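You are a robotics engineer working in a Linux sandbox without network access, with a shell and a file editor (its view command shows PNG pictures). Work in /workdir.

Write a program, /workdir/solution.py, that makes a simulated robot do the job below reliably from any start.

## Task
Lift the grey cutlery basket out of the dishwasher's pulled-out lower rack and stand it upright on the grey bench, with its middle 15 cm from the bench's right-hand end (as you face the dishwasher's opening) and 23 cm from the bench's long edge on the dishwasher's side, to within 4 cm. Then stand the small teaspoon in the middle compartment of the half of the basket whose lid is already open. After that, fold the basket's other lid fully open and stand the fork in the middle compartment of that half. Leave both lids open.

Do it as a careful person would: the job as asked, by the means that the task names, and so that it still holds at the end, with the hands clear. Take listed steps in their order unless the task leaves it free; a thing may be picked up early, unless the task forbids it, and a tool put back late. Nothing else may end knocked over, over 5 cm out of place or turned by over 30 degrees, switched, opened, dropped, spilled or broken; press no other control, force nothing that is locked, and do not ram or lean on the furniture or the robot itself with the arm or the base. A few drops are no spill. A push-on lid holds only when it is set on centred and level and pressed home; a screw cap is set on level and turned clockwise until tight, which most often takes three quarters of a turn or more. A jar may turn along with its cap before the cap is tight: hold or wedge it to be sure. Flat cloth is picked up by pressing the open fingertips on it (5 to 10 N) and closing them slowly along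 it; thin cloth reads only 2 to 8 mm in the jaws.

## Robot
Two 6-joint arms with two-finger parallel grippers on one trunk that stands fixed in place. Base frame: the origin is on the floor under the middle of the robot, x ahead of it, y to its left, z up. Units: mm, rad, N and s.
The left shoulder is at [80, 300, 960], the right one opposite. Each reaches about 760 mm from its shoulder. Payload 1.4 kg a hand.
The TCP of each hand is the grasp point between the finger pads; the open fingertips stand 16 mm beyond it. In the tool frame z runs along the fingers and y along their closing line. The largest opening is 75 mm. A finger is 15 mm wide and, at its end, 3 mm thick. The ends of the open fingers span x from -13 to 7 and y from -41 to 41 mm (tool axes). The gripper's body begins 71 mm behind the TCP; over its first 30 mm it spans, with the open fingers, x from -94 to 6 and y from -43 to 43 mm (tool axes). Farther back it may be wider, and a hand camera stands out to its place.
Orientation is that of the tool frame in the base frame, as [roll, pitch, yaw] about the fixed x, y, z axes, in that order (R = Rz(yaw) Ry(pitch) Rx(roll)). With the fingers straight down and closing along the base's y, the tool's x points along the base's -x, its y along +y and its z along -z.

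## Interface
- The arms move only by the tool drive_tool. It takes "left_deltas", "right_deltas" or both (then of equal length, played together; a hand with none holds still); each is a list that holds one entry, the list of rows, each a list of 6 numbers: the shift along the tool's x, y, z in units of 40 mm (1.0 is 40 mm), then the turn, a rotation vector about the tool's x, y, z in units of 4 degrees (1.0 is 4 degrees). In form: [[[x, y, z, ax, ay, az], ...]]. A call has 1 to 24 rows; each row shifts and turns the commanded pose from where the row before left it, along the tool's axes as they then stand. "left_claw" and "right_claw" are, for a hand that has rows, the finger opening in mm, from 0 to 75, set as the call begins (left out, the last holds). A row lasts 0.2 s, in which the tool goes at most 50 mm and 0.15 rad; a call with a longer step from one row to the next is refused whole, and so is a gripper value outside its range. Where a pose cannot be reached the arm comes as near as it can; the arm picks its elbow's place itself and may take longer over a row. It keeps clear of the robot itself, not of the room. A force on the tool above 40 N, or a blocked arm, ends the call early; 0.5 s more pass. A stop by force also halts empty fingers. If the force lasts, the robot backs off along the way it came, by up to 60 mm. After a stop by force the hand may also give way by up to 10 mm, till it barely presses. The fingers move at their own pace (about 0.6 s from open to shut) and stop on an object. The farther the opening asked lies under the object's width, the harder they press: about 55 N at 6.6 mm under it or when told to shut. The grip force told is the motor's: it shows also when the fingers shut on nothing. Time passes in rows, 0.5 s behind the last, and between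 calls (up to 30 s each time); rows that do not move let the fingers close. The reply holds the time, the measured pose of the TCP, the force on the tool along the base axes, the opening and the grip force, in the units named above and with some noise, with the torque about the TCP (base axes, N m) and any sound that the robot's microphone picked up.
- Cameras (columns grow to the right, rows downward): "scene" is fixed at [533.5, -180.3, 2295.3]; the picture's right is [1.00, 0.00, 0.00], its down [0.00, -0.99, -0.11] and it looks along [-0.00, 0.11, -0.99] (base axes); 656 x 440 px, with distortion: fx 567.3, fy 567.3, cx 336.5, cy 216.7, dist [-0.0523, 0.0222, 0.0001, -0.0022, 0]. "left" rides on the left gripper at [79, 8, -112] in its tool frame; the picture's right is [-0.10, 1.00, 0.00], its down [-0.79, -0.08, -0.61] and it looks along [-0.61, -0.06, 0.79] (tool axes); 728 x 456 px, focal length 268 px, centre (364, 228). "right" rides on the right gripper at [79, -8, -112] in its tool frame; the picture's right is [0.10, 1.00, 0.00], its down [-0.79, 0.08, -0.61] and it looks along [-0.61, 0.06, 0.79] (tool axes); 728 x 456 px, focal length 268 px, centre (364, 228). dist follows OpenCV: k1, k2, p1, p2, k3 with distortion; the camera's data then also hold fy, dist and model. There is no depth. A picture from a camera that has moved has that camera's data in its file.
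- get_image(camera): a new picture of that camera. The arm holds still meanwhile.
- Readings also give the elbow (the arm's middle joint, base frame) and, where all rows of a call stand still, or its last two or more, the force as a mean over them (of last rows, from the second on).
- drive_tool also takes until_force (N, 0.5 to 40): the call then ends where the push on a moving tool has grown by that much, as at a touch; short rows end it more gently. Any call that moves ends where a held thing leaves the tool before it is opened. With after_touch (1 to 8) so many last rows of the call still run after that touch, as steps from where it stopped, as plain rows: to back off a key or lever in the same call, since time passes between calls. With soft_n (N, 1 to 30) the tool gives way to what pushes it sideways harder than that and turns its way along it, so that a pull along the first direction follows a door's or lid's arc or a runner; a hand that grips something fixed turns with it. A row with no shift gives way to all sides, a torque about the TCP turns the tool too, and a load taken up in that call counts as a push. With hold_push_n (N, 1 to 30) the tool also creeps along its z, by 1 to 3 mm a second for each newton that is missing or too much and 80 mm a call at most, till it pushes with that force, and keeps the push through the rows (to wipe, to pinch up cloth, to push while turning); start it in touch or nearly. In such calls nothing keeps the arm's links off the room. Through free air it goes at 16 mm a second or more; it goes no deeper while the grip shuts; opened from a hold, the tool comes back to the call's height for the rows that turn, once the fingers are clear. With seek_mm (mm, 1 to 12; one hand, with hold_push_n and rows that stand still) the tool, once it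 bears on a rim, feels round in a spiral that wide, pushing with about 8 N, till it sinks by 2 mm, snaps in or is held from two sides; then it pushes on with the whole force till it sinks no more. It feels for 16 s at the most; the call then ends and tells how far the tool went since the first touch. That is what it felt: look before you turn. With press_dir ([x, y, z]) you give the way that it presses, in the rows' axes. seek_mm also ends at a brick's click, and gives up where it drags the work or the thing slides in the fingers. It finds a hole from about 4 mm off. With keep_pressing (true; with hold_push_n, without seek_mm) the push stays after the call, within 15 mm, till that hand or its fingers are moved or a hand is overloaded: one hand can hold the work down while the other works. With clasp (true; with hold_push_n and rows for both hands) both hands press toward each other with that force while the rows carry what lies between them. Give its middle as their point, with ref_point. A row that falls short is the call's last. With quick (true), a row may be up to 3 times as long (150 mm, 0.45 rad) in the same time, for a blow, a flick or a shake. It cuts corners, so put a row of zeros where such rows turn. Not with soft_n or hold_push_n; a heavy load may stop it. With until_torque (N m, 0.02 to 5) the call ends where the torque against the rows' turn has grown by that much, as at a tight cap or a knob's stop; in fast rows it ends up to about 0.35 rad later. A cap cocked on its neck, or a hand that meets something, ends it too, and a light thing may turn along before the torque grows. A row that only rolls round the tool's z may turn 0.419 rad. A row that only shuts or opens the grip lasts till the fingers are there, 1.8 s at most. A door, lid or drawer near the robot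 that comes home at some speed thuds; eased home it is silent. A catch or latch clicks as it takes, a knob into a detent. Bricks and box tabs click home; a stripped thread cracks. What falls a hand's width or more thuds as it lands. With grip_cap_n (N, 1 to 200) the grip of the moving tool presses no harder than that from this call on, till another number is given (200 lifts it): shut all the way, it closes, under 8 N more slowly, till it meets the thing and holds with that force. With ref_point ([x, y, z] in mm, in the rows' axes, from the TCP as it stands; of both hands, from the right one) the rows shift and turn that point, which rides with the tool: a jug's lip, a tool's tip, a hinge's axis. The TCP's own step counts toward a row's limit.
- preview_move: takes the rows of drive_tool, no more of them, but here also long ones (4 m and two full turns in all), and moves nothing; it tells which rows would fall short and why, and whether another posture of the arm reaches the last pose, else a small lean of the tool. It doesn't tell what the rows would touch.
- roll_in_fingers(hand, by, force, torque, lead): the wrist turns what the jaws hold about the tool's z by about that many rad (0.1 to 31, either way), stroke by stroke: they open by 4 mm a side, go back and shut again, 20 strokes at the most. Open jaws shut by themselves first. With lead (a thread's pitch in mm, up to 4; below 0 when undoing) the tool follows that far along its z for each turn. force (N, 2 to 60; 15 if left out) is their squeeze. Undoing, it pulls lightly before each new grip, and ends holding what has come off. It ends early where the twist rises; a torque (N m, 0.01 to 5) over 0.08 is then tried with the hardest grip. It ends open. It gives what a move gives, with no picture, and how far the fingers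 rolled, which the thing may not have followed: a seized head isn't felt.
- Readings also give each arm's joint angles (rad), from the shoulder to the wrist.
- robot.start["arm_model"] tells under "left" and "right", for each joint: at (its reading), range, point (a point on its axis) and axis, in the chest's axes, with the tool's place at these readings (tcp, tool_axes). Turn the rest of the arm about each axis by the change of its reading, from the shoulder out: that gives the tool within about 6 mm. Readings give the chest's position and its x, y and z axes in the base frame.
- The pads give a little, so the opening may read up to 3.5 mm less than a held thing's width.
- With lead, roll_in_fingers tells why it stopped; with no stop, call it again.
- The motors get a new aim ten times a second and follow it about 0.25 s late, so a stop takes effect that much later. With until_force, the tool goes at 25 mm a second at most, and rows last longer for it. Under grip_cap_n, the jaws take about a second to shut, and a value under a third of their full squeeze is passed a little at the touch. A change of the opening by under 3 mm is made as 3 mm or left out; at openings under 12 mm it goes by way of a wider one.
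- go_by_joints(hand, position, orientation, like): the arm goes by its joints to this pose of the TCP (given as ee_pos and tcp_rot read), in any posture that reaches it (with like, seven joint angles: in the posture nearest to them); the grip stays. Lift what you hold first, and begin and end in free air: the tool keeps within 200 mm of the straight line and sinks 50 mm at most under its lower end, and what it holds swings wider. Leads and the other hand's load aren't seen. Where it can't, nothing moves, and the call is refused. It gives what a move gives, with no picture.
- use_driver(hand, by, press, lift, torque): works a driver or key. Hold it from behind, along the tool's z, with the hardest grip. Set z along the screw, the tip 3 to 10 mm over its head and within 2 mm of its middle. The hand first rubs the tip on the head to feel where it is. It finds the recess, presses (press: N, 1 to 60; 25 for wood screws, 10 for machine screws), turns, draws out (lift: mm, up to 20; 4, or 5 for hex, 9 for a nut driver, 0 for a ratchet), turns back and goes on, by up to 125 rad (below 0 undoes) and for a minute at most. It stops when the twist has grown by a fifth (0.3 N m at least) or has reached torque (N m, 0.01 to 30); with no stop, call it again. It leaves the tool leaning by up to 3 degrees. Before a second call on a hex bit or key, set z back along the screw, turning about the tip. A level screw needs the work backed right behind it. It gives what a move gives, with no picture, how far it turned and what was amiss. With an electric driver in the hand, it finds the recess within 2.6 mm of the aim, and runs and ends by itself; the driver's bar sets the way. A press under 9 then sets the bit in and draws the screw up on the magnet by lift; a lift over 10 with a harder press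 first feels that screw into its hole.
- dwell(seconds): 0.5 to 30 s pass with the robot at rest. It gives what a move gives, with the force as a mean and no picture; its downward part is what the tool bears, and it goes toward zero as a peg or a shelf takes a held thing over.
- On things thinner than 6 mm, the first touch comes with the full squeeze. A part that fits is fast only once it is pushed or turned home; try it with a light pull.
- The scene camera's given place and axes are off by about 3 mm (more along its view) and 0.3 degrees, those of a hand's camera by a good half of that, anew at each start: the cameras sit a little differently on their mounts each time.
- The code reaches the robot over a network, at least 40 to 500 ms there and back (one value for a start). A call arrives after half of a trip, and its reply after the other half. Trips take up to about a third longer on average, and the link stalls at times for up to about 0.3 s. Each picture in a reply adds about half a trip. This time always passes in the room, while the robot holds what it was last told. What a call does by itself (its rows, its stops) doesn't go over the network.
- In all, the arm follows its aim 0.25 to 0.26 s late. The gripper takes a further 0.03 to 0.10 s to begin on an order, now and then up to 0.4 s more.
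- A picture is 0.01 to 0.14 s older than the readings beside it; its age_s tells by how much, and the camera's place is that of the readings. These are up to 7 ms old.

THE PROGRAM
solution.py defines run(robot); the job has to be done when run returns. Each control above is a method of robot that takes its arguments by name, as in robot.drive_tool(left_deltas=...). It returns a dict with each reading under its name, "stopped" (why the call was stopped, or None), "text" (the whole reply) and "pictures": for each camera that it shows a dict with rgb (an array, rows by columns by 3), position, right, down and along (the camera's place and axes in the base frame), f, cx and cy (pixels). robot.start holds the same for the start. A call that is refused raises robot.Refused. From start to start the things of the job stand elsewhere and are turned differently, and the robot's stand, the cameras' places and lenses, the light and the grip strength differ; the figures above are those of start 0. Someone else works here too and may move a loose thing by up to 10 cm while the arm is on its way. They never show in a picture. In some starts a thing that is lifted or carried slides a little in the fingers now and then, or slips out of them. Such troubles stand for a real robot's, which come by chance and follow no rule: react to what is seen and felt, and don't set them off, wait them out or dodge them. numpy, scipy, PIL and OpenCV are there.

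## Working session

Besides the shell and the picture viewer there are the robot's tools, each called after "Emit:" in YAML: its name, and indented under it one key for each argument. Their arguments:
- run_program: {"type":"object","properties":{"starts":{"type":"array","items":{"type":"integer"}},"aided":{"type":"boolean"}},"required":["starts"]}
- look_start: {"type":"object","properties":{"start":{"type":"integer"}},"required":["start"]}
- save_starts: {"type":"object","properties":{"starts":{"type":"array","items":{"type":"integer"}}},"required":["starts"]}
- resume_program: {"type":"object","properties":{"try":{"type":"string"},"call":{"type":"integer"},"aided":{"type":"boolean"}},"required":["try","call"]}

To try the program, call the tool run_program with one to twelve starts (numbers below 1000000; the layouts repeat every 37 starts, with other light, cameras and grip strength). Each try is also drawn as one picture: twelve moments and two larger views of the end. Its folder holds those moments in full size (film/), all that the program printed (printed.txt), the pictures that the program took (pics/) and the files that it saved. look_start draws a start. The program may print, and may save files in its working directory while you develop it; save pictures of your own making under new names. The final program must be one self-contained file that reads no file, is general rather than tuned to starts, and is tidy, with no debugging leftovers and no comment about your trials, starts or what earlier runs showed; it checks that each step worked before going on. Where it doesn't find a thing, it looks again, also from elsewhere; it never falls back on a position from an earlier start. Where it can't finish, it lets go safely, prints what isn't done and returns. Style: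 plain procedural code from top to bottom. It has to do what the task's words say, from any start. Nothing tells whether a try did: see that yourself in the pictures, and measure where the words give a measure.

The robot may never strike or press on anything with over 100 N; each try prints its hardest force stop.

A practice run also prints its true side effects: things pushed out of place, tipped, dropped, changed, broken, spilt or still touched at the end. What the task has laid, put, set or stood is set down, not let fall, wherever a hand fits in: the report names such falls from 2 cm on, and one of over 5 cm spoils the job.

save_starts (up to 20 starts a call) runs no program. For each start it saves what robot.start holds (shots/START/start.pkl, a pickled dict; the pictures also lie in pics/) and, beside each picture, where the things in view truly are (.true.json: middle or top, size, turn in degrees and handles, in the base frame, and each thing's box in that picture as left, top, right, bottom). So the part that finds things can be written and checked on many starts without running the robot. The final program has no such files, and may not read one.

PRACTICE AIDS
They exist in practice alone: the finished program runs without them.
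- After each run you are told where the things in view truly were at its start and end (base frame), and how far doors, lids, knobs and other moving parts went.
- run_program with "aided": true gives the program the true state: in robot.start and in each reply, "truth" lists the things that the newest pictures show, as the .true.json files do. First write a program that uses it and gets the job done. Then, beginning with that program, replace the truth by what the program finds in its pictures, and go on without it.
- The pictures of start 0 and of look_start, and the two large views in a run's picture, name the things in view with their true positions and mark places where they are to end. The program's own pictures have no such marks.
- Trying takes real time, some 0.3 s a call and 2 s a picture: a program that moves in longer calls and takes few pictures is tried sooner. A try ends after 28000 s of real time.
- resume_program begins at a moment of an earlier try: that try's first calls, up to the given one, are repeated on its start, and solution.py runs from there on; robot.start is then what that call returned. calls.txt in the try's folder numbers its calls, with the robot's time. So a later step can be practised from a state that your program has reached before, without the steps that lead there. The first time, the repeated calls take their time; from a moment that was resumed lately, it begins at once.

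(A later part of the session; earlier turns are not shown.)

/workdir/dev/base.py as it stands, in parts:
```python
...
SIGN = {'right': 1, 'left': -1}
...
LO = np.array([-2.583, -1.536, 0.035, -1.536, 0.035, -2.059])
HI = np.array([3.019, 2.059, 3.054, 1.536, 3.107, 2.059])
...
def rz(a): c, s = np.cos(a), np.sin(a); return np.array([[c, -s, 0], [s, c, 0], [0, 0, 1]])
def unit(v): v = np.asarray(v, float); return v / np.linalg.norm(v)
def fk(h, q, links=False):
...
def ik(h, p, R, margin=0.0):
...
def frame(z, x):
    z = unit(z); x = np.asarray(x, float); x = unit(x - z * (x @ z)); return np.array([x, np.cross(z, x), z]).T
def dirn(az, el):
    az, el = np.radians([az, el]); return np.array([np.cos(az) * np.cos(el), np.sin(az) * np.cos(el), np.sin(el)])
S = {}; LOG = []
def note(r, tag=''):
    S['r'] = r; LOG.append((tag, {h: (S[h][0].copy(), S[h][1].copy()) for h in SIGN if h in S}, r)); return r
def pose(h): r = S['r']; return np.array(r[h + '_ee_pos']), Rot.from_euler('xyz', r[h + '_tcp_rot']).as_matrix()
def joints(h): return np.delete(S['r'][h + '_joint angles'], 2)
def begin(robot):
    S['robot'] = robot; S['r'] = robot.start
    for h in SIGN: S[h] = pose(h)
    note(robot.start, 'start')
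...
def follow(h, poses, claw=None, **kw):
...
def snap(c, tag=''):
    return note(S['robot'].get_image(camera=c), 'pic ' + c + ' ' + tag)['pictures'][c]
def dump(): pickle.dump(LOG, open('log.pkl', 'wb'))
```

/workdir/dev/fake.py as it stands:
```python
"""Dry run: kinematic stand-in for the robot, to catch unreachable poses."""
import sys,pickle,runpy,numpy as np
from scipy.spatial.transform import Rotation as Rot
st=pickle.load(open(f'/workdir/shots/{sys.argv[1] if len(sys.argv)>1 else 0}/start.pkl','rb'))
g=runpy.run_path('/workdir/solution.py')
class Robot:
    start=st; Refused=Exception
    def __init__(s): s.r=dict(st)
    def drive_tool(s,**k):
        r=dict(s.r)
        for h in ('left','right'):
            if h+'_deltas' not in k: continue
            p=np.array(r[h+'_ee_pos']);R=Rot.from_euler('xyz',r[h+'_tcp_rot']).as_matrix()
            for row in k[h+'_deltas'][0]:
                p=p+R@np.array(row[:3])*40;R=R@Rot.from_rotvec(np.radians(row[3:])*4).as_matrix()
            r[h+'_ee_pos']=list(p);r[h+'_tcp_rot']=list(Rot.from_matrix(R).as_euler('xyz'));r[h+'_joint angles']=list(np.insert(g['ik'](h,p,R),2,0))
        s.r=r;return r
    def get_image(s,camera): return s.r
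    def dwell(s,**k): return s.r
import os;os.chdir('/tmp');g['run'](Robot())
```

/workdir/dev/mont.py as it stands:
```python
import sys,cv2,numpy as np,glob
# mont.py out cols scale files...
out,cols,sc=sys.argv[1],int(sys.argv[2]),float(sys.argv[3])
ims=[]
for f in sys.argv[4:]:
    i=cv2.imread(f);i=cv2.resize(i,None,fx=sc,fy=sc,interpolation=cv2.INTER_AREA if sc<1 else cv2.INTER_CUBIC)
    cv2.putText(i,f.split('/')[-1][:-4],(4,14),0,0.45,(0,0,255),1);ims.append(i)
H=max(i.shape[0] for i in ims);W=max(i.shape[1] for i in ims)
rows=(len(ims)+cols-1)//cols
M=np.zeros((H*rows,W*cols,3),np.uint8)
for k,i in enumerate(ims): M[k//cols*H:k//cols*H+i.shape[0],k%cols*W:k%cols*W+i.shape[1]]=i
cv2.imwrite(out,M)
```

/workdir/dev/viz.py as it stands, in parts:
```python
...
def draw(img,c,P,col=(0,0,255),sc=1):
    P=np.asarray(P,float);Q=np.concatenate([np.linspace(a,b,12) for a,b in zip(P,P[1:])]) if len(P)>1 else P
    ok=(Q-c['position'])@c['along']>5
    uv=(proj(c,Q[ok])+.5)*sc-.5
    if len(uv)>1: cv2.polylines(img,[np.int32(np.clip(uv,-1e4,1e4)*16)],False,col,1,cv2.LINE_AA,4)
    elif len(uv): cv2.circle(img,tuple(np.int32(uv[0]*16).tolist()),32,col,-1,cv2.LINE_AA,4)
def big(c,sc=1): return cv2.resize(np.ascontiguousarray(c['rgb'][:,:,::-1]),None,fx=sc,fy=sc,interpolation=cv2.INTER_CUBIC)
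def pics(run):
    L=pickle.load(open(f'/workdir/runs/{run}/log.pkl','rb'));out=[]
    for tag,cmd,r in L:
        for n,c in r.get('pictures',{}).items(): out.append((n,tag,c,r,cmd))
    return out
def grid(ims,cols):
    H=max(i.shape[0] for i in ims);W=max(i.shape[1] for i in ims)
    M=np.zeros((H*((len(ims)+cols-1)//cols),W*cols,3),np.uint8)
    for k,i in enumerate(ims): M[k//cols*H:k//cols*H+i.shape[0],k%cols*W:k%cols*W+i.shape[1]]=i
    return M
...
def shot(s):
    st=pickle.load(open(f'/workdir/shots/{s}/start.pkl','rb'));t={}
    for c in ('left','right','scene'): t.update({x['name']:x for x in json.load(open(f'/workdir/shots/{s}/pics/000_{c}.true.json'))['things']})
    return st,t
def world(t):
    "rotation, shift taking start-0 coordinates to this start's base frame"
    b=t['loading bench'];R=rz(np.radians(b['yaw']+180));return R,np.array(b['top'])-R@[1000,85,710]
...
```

View /workdir/view/a.png

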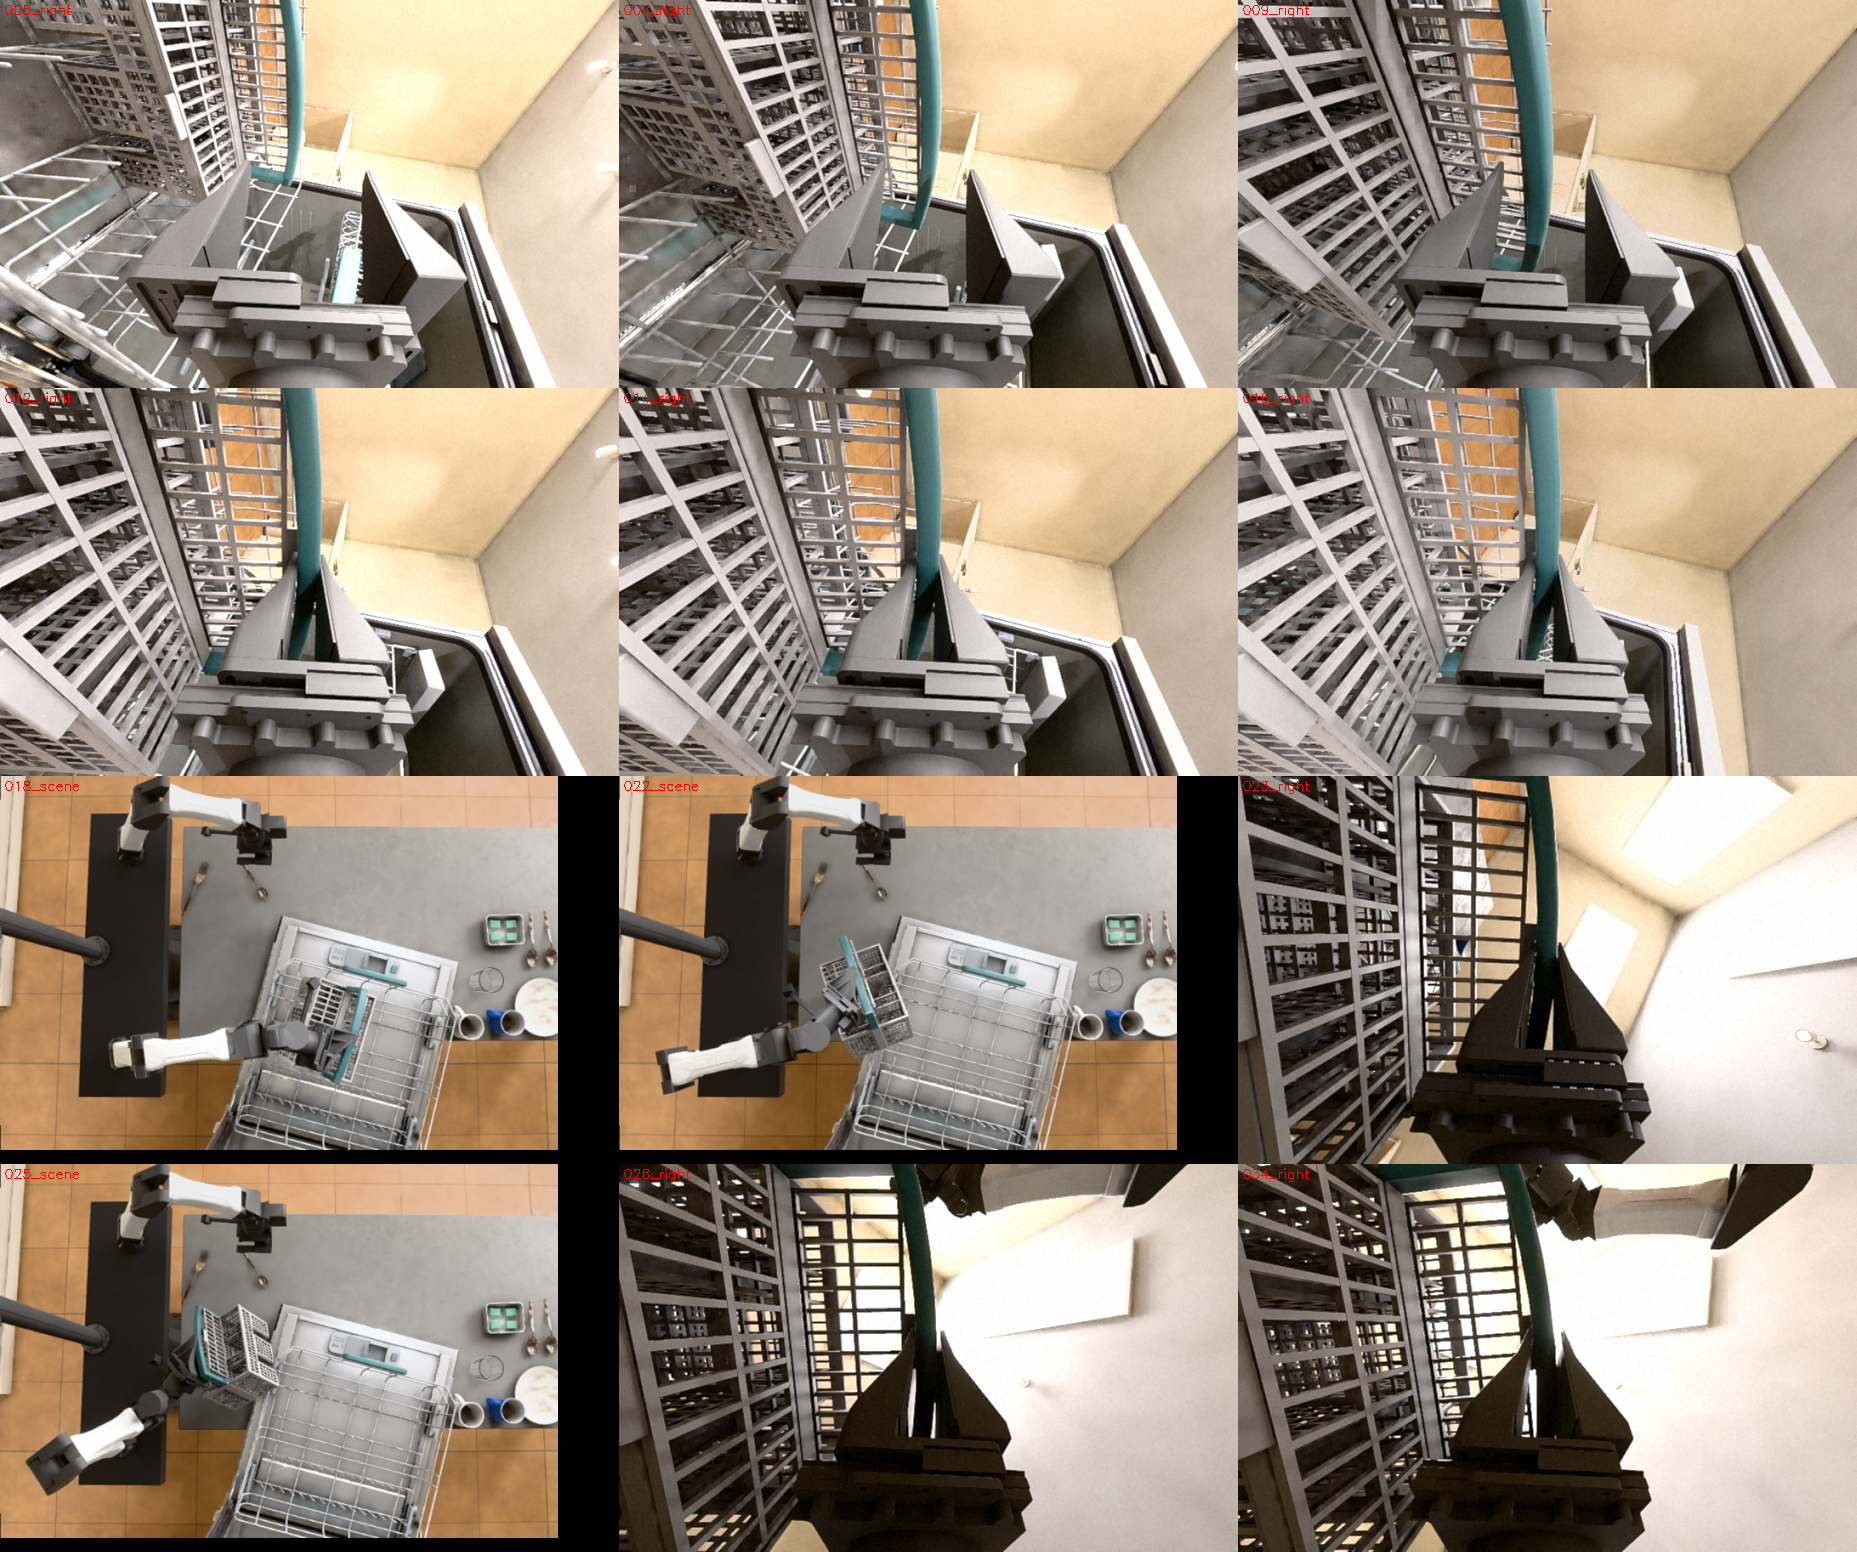

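```bash
cd /workdir; python3 - <<'E'
import sys; sys.path.insert(0,'dev')
from viz import *
h='right'
q0=ik(h,np.array([560,-200,1215.]),frame(dirn(-15,-15),dirn(75,0)));q1=ik(h,np.array([318,-50,1200.]),frame(dirn(75,-15),dirn(165,0)))
for t in (0,.3,.5,.6,.8,1):
    p,R=fk(h,q0+(q1-q0)*t);print(t,np.round(q0+(q1-q0)*t,2).tolist(),p,np.degrees(np.arcsin(R[2])))
for run in ('004_start0','005_start0'):
  L=pickle.load(open(f'runs/{run}/log.pkl','rb'))
  last=None
  for tag,cmd,r in L[:17]:
    if tag!='drive': continue
    qc=ik(h,*cmd[h]);qm=np.delete(r[h+'_joint angles'],2)
    if last is not None and np.abs(qc-last).max()>1e-3: print(np.degrees(qc-last),np.round(np.degrees(qm-qc),2).tolist())
    last=qc
E
cat >> dev/base.py <<'E'
BIAS = {h: np.zeros(6) for h in SIGN}; AIM = {}
def path(p0, Ra, p, R, step=30, rstep=0.1):
    rv = Rot.from_matrix(R @ Ra.T).as_rotvec()
    n = max(1, int(np.ceil(max(np.linalg.norm(p - p0) / step, np.linalg.norm(rv) / rstep))))
    return [(p0 + (p - p0) * k / n, Rot.from_rotvec(rv * k / n).as_matrix() @ Ra) for k in range(1, n + 1)]
def play(h, qs, **kw):
    AIM[h] = qs[-1]
    return follow(h, [fk(h, np.clip(q + BIAS[h], LO + .002, HI - .002)) for q in qs], **kw)
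def aim(h):
    if h not in AIM: AIM[h] = joints(h)
    return fk(h, AIM[h])
def settle(h, tol=2.0, n=3):
    for k in range(n):
        (p, R), (pa, Ra) = pose(h), aim(h)
        if np.linalg.norm(p - pa) < tol and Rot.from_matrix(R.T @ Ra).magnitude() < tol * .008: break
        BIAS[h] += np.clip(AIM[h] - ik(h, p, R, -.3), -.08, .08) * (1 if k == 0 else .8); play(h, [AIM[h]])
def go(h, p, R=None, step=30, tol=2.0, **kw):
    p0, Ra = aim(h); R = Ra if R is None else R
    qs = [ik(h, *x) for x in path(p0, Ra, np.asarray(p, float), R, step, .07)]
    assert all(q is not None for q in qs), 'go: unreachable'
    r = play(h, qs, **kw)
    if r['stopped']: AIM[h] = joints(h); BIAS[h][:] = 0
    elif tol: settle(h, tol)
    return r
def swing(h, p, R, tol=3.0, **kw):
    aim(h); q0 = AIM[h]; q1 = ik(h, np.asarray(p, float), R)
    assert q1 is not None, 'swing: unreachable'
    for n in range(2, 200):
        qs = [q0 + (q1 - q0) * k / n for k in range(n + 1)]; ps = [fk(h, q) for q in qs]
        if all(np.linalg.norm(a[0] - b[0]) < 35 and Rot.from_matrix(a[1].T @ b[1]).magnitude() < .12 for a, b in zip(ps, ps[1:])): break
    play(h, qs[1:], **kw)
    if tol: settle(h, tol)
def show(h, tag=''):
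    p, R = pose(h); cp, cR = aim(h); r = S['r']
    print(tag, h[0], 't', r['t'], 'p', p, 'err', p - cp, np.degrees(Rot.from_matrix(R @ cR.T).as_rotvec()), 'bias', np.degrees(BIAS[h]), 'F', r[h + '_force'], 'open', r[h + '_opening'], r['stopped'] or '')
def look(c, t, up):
    "tool pose that puts the camera at c looking at t; up = rough tool x"
    a = unit(np.array(t, float) - c); x = np.array(up, float); x = unit(x - a * (x @ a))
    z = a * .79 + x * .61; R = frame(z, x)
    return np.array(c) - R @ [79, 0, -112], R
E
cat > dev/e2.py <<'E'
def run(robot):
    begin(robot)
    try:
        h='right'
        go(h,[280,-300,1000],tol=0); swing(h,[330,-280,1130],frame(dirn(0,-40),dirn(0,-90)),tol=0)
        z=dirn(0,-3); R=frame(z,dirn(90,0)); bar=np.array([696,-236,1049.+6])
        swing(h,bar-z*150+[0,0,20],R); show(h,'pre'); snap('right')
        go(h,bar-z*70,claw=55); show(h,'pre'); snap('right')
        go(h,bar-z*6,step=15); show(h,'at'); snap('right')
        play(h,[AIM[h]],claw=0); show(h,'shut'); snap('right')
        go(h,aim(h)[0]+[0,0,30],step=10); show(h,'lift'); snap('right')
        go(h,aim(h)[0]+[-15,4,140],step=15); show(h,'lift'); snap('right'); snap('scene')
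        go(h,[560,-200,1225],step=20); show(h,'mid')
        R2=frame(dirn(78,-6),dirn(168,0))
        go(h,[315,-45,1200],R2,step=20); show(h,'over'); snap('scene'); snap('right')
        go(h,[315,-45,965],step=20); show(h,'low'); snap('scene'); snap('right')
        for k in range(7):
            go(h,aim(h)[0]+[0,0,-8],step=4,tol=0); show(h,'down')
        snap('right'); snap('scene')
        play(h,[AIM[h]],claw=50); show(h,'open'); snap('right')
        BIAS[h][:]=0
        go(h,np.r_[pose(h)[0][:2],928],frame(dirn(78,-15),dirn(168,0))); show(h,'free'); snap('right')
        go(h,aim(h)[0]-dirn(78,-15)*60,frame(dirn(78,-25),dirn(168,0))); show(h,'back'); snap('right'); snap('scene')
    finally: dump()
E
cat dev/base.py dev/e2.py > solution.py; python3 dev/fake.py | cut -c1-80 | tail -3
```

```text
0 [0.29, 0.04, 1.54, 0.29, 2.1, 1.73] [ 560. -200. 1215.] [ -0.  75. -15.]
0.3 [0.3, -0.04, 1.62, 0.34, 1.66, 1.57] [ 514.7 -130.8 1197.1] [ -1.9  69.9 -20. ]
0.5 [0.3, -0.09, 1.67, 0.37, 1.36, 1.46] [ 467.7  -93.  1191.1] [ -1.5  68.6 -21.4]
0.6 [0.3, -0.12, 1.7, 0.39, 1.21, 1.41] [ 440.4  -77.9 1190.2] [ -1.1  68.7 -21.3]
0.8 [0.31, -0.17, 1.75, 0.42, 0.92, 1.3] [ 380.8  -57.1 1192.5] [ -0.2  70.7 -19.3]
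1 [0.31, -0.23, 1.8, 0.45, 0.62, 1.19] [ 318.  -50. 1200.] [  0.  75. -15.]
[  6.4 -26.    0.  -23.6   4.8   4.7] [-0.37, 0.28, -0.41, 0.63, -0.63, -0.52]
[ 12.   21.7  18.7 -62.7  27.3  95.5] [-0.03, -0.26, -0.28, 0.18, -0.15, -0.25]
[ -6.   17.4 -10.8  -7.5  -5.7  -2. ] [0.32, -0.65, 0.77, 0.19, 0.56, 0.36]
[  7.9  -0.2 -23.7  31.1   6.5 -84. ] [-0.19, -0.1, 0.41, -0.4, -0.36, 0.23]
[ 16.2 -29.4  53.5 -38.1 -36.3 -14.3] [-0.25, 0.56, -0.47, 0.33, 0.18, 0.39]
[  6.4 -26.    0.  -23.6   4.8   4.7] [-0.37, 0.4, -0.64, 0.86, -0.51, -0.52]
[ 10.3  29.6  12.7 -64.9  25.7  94.9] [-0.19, -0.47, -0.31, 0.28, -0.44, -0.57]
[ -5.7  16.  -11.4  -5.5  -5.4  -1.9] [0.24, -0.65, 0.62, 0.71, 0.36, 0.64]
[ -3.3  12.9 -14.5   1.3  -3.2  -1. ] [0.15, -0.63, 0.32, -0.15, 0.08, 0.35]
[ 0.  -1.5 -4.7  6.2  0.   0. ] [-0.02, 0.72, 0.77, -0.33, 0.31, -0.56]
[  0.8  -0.3 -29.6  30.    0.7   0.2] [-0.09, 0.35, 0.93, 2.71, -0.36, -0.39]
[  7.9 -26.3  34.   -6.6   7.5   2.6] [-0.28, 1.64, 0.36, 3.59, -0.67, -0.71]
open r t 0.0 p [315. -45. 909.] err [0. 0. 0.] [ 0. -0. -0.] bias [0. 0. 0. 0. 0
free r t 0.0 p [315. -45. 928.] err [0. 0. 0.] [ 0. -0.  0.] bias [0. 0. 0. 0. 0
back r t 0.0 p [ 303.  -101.7  943.5] err [0. 0. 0.] [ 0. -0. -0.] bias [0. 0. 0
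```

```bash
cd /workdir; python3 - <<'E'
import sys; sys.path.insert(0,'dev')
from viz import *
B=rz(np.radians(-15));o=np.array([696,-236,0.])
def rack(im,c,R,t,sc):
    for z,col in ((960,(0,0,255)),(1000,(0,255,0))):
        draw(im,c,(np.array([[-262,-300,z],[-262,150,z],[262,150,z]])@B.T+o)@R.T+t,col,sc)
ims=[]
c=[p for p in pics('004_start0') if p[0]=='left'][1][2]
im=big(c,3);rack(im,c,np.eye(3),0,3);ims.append(im[0:750,450:1350])
for s,sl in ((3,np.s_[150:900,950:1850]),(13,np.s_[0:750,750:1650]),(9,np.s_[450:1200,800:1700])):
    st,t=shot(s);c=st['pictures']['scene'];im=big(c,3);rack(im,c,*world(t),3);ims.append(im[sl])
cv2.imwrite('view/a.png',grid(ims,2))
E
```

```text
(no output)
```

View /workdir/view/a.png

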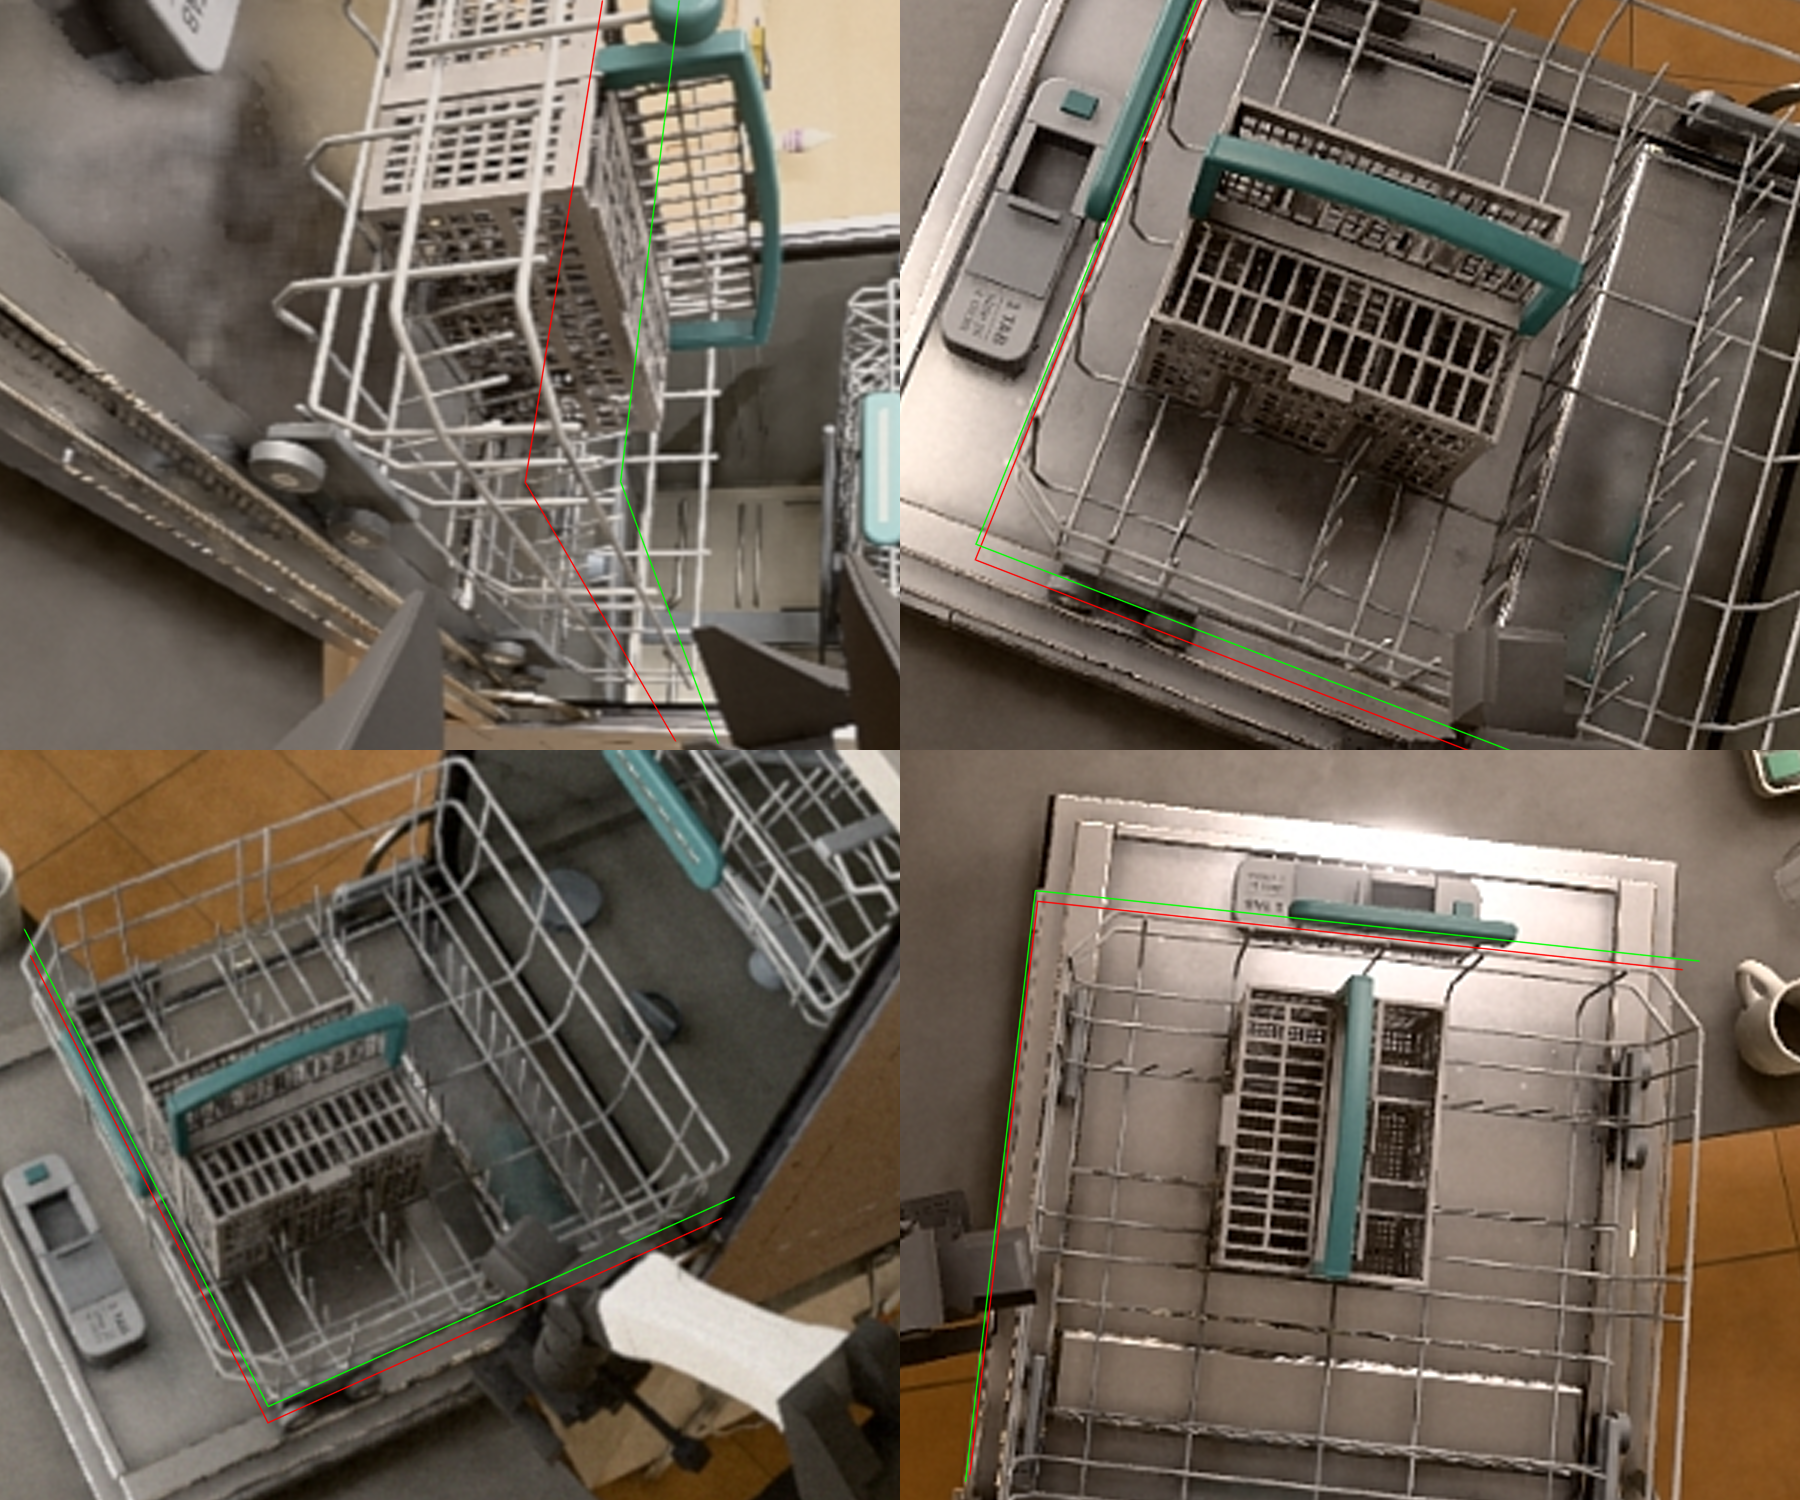

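Emit:
run_program:
  starts: [0]

```text
start 0: the program crashed; ended at 56 s after 47 calls; force stops 0; side effects: none; picture: runs/006_start0/film.png
truly, at the start (base frame, mm): cutlery basket middle [696.0, -236.0, 946.0], turned 165.0 degrees; loading bench top [1000.0, 85.0, 710.0], turned -180.0 degrees; teaspoon middle [428.0, 250.0, 717.0], turned -57.0 degrees; right basket lid middle [649.0, -224.0, 965.0], turned to -0.0 degrees (shut 0.0, open 86.0); fork middle [223.0, 226.0, 721.0], turned 66.0 degrees; basket middle right well top [659.0, -226.0, 840.0], turned 165.0 degrees; steel dishwasher lower rack middle [710.0, -292.0, 880.0], slid to 525.0 (shut 0.0, open 525.0); left basket lid middle [710.0, -240.0, 1001.0], turned to 86.0 degrees (shut 0.0, open 86.0); steel dishwasher door middle [717.0, -266.0, 764.0], turned to 90.0 degrees (shut 0.0, open 90.0)
truly, at the end (base frame, mm): cutlery basket middle [322.0, -46.0, 819.0], turned -115.0 degrees; loading bench top [1000.0, 85.0, 710.0], turned -180.0 degrees; teaspoon middle [428.0, 250.0, 717.0], turned -57.0 degrees; basket middle left well top [338.0, -10.0, 713.0], turned -115.0 degrees; right basket lid middle [301.0, -90.0, 838.0], turned to -0.0 degrees (shut 0.0, open 86.0); fork middle [223.0, 226.0, 721.0], turned 66.0 degrees; left basket lid middle [328.0, -32.0, 874.0], turned to 86.0 degrees (shut 0.0, open 86.0); steel dishwasher tablet cover middle [753.0, -22.0, 814.0], slid to 66.0 (shut 0.0, open 66.0)
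truly, parts that move: right basket lid turns from 0 (shut) to 86 (open) degrees: -0 at the start, -0 to -0 on the way, -0 at the end; steel dishwasher lower rack slides from 0 (shut) to 525 (open) mm: 525 at the start, 525 to 525 on the way, 525 at the end; left basket lid turns from 0 (shut) to 86 (open) degrees: 86 at the start, 85.9 to 86 on the way, 86 at the end; steel dishwasher door turns from 0 (shut) to 90 (open) degrees: 90 at the start, 90 to 90 on the way, 90 at the end; steel dishwasher tablet cover slides from 0 (shut) to 66 (open) mm: 66 at the start, 66 to 66 on the way, 66 at the end; steel dishwasher cover release key slides from 0 (shut) to 2 (open) mm: -0 at the start, -0 to -0 on the way, -0 at the end
n 13.5 
lift r t 20.9 p [ 690.2 -236.2 1080.6] err [ 0.2 -0.2 -4.7] [0.3 1.  0.2] bias [ 0.  -2.5 -0.1 -2.9 -0.2  1.3] F [4.9, 0.3, -2.6] open 13.3 
lift r t 27.1 p [ 673.6 -231.7 1230.4] err [-1.4  0.3  5.1] [ 0.2 -0.3  0. ] bias [ 0.4 -1.9 -0.9 -3.6  0.7  0.7] F [4.2, 0.3, 0.2] open 13.3 
mid r t 32.8 p [ 559.2 -200.5 1226.5] err [-0.8 -0.5  1.5] [ 0.  -0.2  0. ] bias [ 0.2 -1.5 -0.6 -3.5 -0.   0.8] F [5.4, 1.7, 0.9] open 13.3 
over r t 38.6 p [ 315.3  -45.  1199.8] err [ 0.3  0.  -0.2] [ 0.  -0.2 -0.2] bias [ 0.3 -0.5 -1.1 -1.  -0.5  0.3] F [-3.0, -1.2, -5.7] open 13.3 
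low r t 43.7 p [315.  -44.3 964.3] err [-0.   0.7 -0.7] [-0.2 -0.2  0.2] bias [ 0.1 -0.4 -0.2 -1.3 -1.   0.3] F [-2.7, -0.9, 0.6] open 13.3 
down r t 45.7 p [316.  -44.8 957.9] err [1.  0.2 0.9] [-0.2 -0.2  0.2] bias [ 0.1 -0.4 -0.2 -1.3 -1.   0.3] F [1.4, 0.5, -0.2] open 13.3 
down r t 46.9 p [315.  -44.4 949.3] err [-0.   0.6  0.3] [-0.2 -0.   0.4] bias [ 0.1 -0.4 -0.2 -1.3 -1.   0.3] F [-0.6, 0.4, 0.0] open 13.3 
down r t 48.1 p [315.5 -44.4 940.9] err [ 0.5  0.6 -0.1] [-0.2 -0.   0.4] bias [ 0.1 -0.4 -0.2 -1.3 -1.   0.3] F [0.1, -0.9, 1.0] open 13.3 
down r t 49.2 p [315.6 -44.  936. ] err [0.6 1.  3. ] [ 0.2 -1.1  0.5] bias [ 0.1 -0.4 -0.2 -1.3 -1.   0.3] F [0.4, -0.6, 1.4] open 13.3 
down r t 50.4 p [315.9 -43.8 932.5] err [0.9 1.2 7.5] [ 0.7 -2.5  0.8] bias [ 0.1 -0.4 -0.2 -1.3 -1.   0.3] F [-0.4, -0.7, 2.4] open 13.3 
down r t 51.6 p [315.4 -43.4 929.1] err [ 0.4  1.6 12.1] [ 1.2 -3.8  1.2] bias [ 0.1 -0.4 -0.2 -1.3 -1.   0.3] F [-1.4, -0.5, 3.5] open 13.3 
down r t 52.8 p [314.5 -43.  927.3] err [-0.5  2.  18.3] [ 2.1 -4.3  1.5] bias [ 0.1 -0.4 -0.2 -1.3 -1.   0.3] F [-2.5, -1.8, 7.0] open 13.3 
open r t 55.0 p [314.1 -43.4 919.8] err [-0.9  1.6 10.8] [ 1.6 -2.5  1.3] bias [ 0.1 -0.4 -0.2 -1.3 -1.   0.3] F [-0.2, -0.2, 1.2] open 50.2 
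Traceback (most recent call last):
  File "solution.py", line 143, in run
    go(h,np.r_[pose(h)[0][:2],928],frame(dirn(78,-15),dirn(168,0))); show(h,'free'); snap('right')
               ~~~~^^^
  File "solution.py", line 46, in pose
    def pose(h): r = S['r']; return np.array(r[h + '_ee_pos']), Rot.from_euler('xyz', r[h + '_tcp_rot']).as_matrix()
                                             ~^^^^^^^^^^^^^^^
KeyError: 'right_ee_pos'
```

```bash
cd /workdir; python3 - <<'E'
s=open('dev/base.py').read()
s=s.replace("    S['r'] = r; LOG.append(","    r = {**{k: v for k, v in S['r'].items() if k not in ('pictures', 'truth')}, **r}\n    S['r'] = r; LOG.append(")
s=s[:s.index("def look(")]
s+='''def look(c, t, up, ang=14):
    "tool pose that puts the camera at c looking at t; up = rough tool x"
    a = unit(np.array(t, float) - c); x = np.array(up, float); x = unit(x - a * (x @ a))
    z = a * np.cos(np.radians(ang)) + x * np.sin(np.radians(ang)); R = frame(z, x)
    return np.array(c) - R @ [79, 0, -112], R
'''
open('dev/base.py','w').write(s)
E
cat > dev/e3.py <<'E'
def transfer():
    h='right'
    go(h,[280,-300,1000],tol=0); swing(h,[330,-280,1130],frame(dirn(0,-40),dirn(0,-90)),tol=0)
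    z=dirn(0,-3); R=frame(z,dirn(90,0)); bar=np.array([696,-236,1049.+6])
    swing(h,bar-z*150+[0,0,20],R,tol=0)
    go(h,bar-z*70,claw=55)
    go(h,bar-z*6,step=15)
    play(h,[AIM[h]],claw=0)
    go(h,aim(h)[0]+[0,0,30],step=10,tol=6)
    go(h,aim(h)[0]+[-15,4,140],step=15,tol=6)
    go(h,[560,-200,1225],step=20,tol=0)
    R2=frame(dirn(78,-6),dirn(168,0))
    go(h,[315,-45,1200],R2,step=20,tol=6)
    go(h,[315,-45,965],step=20)
    go(h,aim(h)[0]+[0,0,-48],step=4,tol=0); show(h,'down')
    play(h,[AIM[h]],claw=50); show(h,'open')
    go(h,np.r_[pose(h)[0][:2],928],frame(dirn(78,-15),dirn(168,0)),tol=0); show(h,'free')
    go(h,aim(h)[0]-dirn(78,-15)*60,frame(dirn(78,-25),dirn(168,0)),tol=0); show(h,'back')
def run(robot):
    begin(robot)
    try:
        transfer(); snap('right')
        h='right'
        go(h,[290,-170,1020],frame(dirn(60,-45),dirn(150,0)),claw=75); snap('right')
        go(h,[290,-170,1020],frame(dirn(60,-55),dirn(60,-90))); snap('right')
        swing(h,[300,-300,1020],frame(dirn(0,-70),dirn(0,-180))); snap('right'); snap('scene')
        h='left'
        go(h,[400,300,960],tol=0)
        rng=np.random.default_rng(1); t=np.array([322,-46,850.]); n=0
        while n<22:
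            c=t+dirn(rng.uniform(0,200),rng.uniform(25,88))*rng.uniform(230,340)
            p,R=look(c,t,rng.normal(size=3),rng.uniform(8,25)); q=ik(h,p,R,.12)
            if q is None or p[2]<975 or c[2]<975 or p[1]<-90 or c[0]<170: continue
            qs=[AIM[h]+(q-AIM[h])*k/20 for k in range(21)]
            pts=np.array([[P+Q@v for v in ([0,0,16],[79,0,-112],[-94,0,-71],[-44,0,-166])] for P,Q in (fk(h,x) for x in qs)])
            if pts[2:,:,2].min()<955 or pts[...,1].min()<-120: continue
            swing(h,p,R,tol=0); snap('left'); n+=1
        swing(h,[420,190,1030],frame(dirn(-85,-5),dirn(0,-90))@rz(np.radians(-40)),tol=0)
        swing('right',[430,-80,1090],frame(dirn(10,0),dirn(0,-90)),tol=0); snap('left'); snap('scene')
        play('right',[AIM['right']],claw=0); snap('left'); snap('right')
        swing('right',[430,-80,1090],frame(dirn(10,0),dirn(100,0)),tol=0); snap('left'); snap('scene')
    finally: dump()
E
cat dev/base.py dev/e3.py > solution.py; python3 dev/fake.py | cut -c1-80 | tail -3
```

```text
open r t 0.0 p [315. -45. 917.] err [0. 0. 0.] [ 0. -0. -0.] bias [0. 0. 0. 0. 0
free r t 0.0 p [315. -45. 928.] err [0. 0. 0.] [ 0. -0. -0.] bias [0. 0. 0. 0. 0
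back r t 0.0 p [ 303.  -101.7  943.5] err [0. 0. 0.] [ 0. -0. -0.] bias [0. 0. 0Traceback (most recent call last):
  File "/workdir/dev/fake.py", line 20, in <module>
    import os;os.chdir('/tmp');g['run'](Robot())
                               ~~~~~~~~^^^^^^^^^
  File "/workdir/solution.py", line 160, in run
    swing(h,[420,190,1030],frame(dirn(-85,-5),dirn(0,-90))@rz(np.radians(-40)),tol=0)
    ~~~~~^^^^^^^^^^^^^^^^^^^^^^^^^^^^^^^^^^^^^^^^^^^^^^^^^^^^^^^^^^^^^^^^^^^^^^^^^^^^
  File "/workdir/solution.py", line 109, in swing
    assert q1 is not None, 'swing: unreachable'
           ^^^^^^^^^^^^^^
AssertionError: swing: unreachable
```

```bash
cd /workdir; cat >> dev/base.py <<'E'
def best_look(h, c, t, ang=14):
    best = None
    for v in Rot.random(200, random_state=0).as_matrix()[:, 0]:
        p, R = look(c, t, v, ang); q = ik(h, p, R)
        if q is not None:
            m = min((q - LO).min(), (HI - q).min())
            if best is None or m > best[0]: best = (m, p, R)
    return best[1:]
E
python3 - <<'E'
s=open('/workdir/dev/e3.py').read()
s=s.replace("swing(h,[420,190,1030],frame(dirn(-85,-5),dirn(0,-90))@rz(np.radians(-40)),tol=0)","swing(h,*best_look(h,[360,230,1080],[410,-80,1120]),tol=0); show(h)")
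s=s.replace("[430,-80,1090]","[470,-60,1120]").replace("dirn(10,0),dirn(0,-90)","dirn(15,0),dirn(0,-90)").replace("dirn(10,0),dirn(100,0)","dirn(15,0),dirn(105,0)")
open('/workdir/dev/e3.py','w').write(s)
E
cat dev/base.py dev/e3.py > solution.py; python3 dev/fake.py | cut -c1-80 | tail -3
```

```text
free r t 0.0 p [315. -45. 928.] err [0. 0. 0.] [ 0. -0. -0.] bias [0. 0. 0. 0. 0
back r t 0.0 p [ 303.  -101.7  943.5] err [0. 0. 0.] [ 0. -0. -0.] bias [0. 0. 0
 l t 0.0 p [ 341.2  102.5 1126.7] err [0. 0. 0.] [-0.  0. -0.] bias [0. 0. 0. 0./workdir/solution.py:90: UserWarning: Gimbal lock detected. Setting third angle to zero since it is not possible to uniquely determine all angles.
  return follow(h, [fk(h, np.clip(q + BIAS[h], LO + .002, HI - .002)) for q in qs], **kw)
```

Emit:
run_program:
  starts: [0]
  aided: true

```text
start 0: the program ran to its end; ended at 211 s after 98 calls; force stops 0; side effects: none; picture: runs/007_start0/film.png
truly, at the start (base frame, mm): cutlery basket middle [696.0, -236.0, 946.0], turned 165.0 degrees; loading bench top [1000.0, 85.0, 710.0], turned -180.0 degrees; teaspoon middle [428.0, 250.0, 717.0], turned -57.0 degrees; right basket lid middle [649.0, -224.0, 965.0], turned to -0.0 degrees (shut 0.0, open 86.0); fork middle [223.0, 226.0, 721.0], turned 66.0 degrees; basket middle right well top [659.0, -226.0, 840.0], turned 165.0 degrees; steel dishwasher lower rack middle [710.0, -292.0, 880.0], slid to 525.0 (shut 0.0, open 525.0); left basket lid middle [710.0, -240.0, 1001.0], turned to 86.0 degrees (shut 0.0, open 86.0); steel dishwasher door middle [717.0, -266.0, 764.0], turned to 90.0 degrees (shut 0.0, open 90.0)
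truly, at the end (base frame, mm): cutlery basket middle [318.0, -52.0, 819.0], turned -116.0 degrees; loading bench top [1000.0, 85.0, 710.0], turned -180.0 degrees; teaspoon middle [428.0, 250.0, 717.0], turned -57.0 degrees; basket middle left well top [335.0, -17.0, 713.0], turned -116.0 degrees; right basket lid middle [297.0, -96.0, 838.0], turned to -0.0 degrees (shut 0.0, open 86.0); fork middle [223.0, 226.0, 721.0], turned 66.0 degrees; left basket lid middle [329.0, -29.0, 872.0], turned to 67.9 degrees (shut 0.0, open 86.0); steel dishwasher lower rack middle [710.0, -292.0, 880.0], slid to 525.0 (shut 0.0, open 525.0); steel dishwasher tablet cover middle [753.0, -22.0, 814.0], slid to 66.0 (shut 0.0, open 66.0)
truly, parts that move: right basket lid turns from 0 (shut) to 86 (open) degrees: -0 at the start, -0 to -0 on the way, -0 at the end; steel dishwasher lower rack slides from 0 (shut) to 525 (open) mm: 525 at the start, 525 to 525 on the way, 525 at the end; left basket lid turns from 0 (shut) to 86 (open) degrees: 86 at the start, 67.9 to 86 on the way, 67.9 at the end; steel dishwasher door turns from 0 (shut) to 90 (open) degrees: 90 at the start, 90 to 90 on the way, 90 at the end; steel dishwasher tablet cover slides from 0 (shut) to 66 (open) mm: 66 at the start, 66 to 66 on the way, 66 at the end; steel dishwasher cover release key slides from 0 (shut) to 2 (open) mm: -0 at the start, -0 to -0 on the way, -0 at the end
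down r t 37.2 p [314.1 -44.5 928.7] err [-0.9  0.5 11.7] [ 1.4 -4.   0.9] bias [ 0.1 -0.1 -0.  -2.2 -0.9  0.3] F [-1.2, -0.6, 3.5] open 13.3 
open r t 38.4 p [313.5 -44.4 927.6] err [-1.5  0.6 10.6] [ 1.2 -3.5  1. ] bias [ 0.1 -0.1 -0.  -2.2 -0.9  0.3] F [-1.0, 0.4, 2.5] open 50.2 
free r t 39.8 p [312.  -44.8 930.8] err [-1.5 -0.4  2.8] [ 1.2 -1.   0.8] bias [ 0.1 -0.1 -0.  -2.2 -0.9  0.3] F [0.1, -0.1, -4.3] open 50.2 
back r t 41.2 p [302.1 -98.2 945.2] err [0.6 2.9 1.7] [ 1.  -1.   0.6] bias [ 0.1 -0.1 -0.  -2.2 -0.9  0.3] F [-0.2, 1.6, -2.7] open 50.2 
 l t 199.9 p [ 341.5  103.  1124.9] err [ 0.3  0.5 -1.8] [-0.   0.8 -0.2] bias [0. 0. 0. 0. 0. 0.] F [2.2, -0.7, 0.9] open 74.9
```

```bash
cd /workdir; ls runs/007_start0/pics/*.png | xargs -n1 basename | tr '\n' ' '; python3 dev/mont.py view/a.png 4 0.66 $(ls runs/007_start0/pics/*.png | grep -v 000_ | grep -v scene| head -20)
```

```text
000_left.png 000_right.png 000_scene.png 030_right.png 034_right.png 039_right.png 043_right.png 044_scene.png 048_left.png 050_left.png 053_left.png 057_left.png 059_left.png 063_left.png 065_left.png 067_left.png 070_left.png 074_left.png 078_left.png 080_left.png 082_left.png 085_left.png 089_left.png 091_left.png 095_left.png 097_left.png 100_left.png 103_left.png 106_left.png 108_left.png 113_left.png 114_scene.png 116_left.png 117_right.png 119_left.png 120_scene.png 
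```

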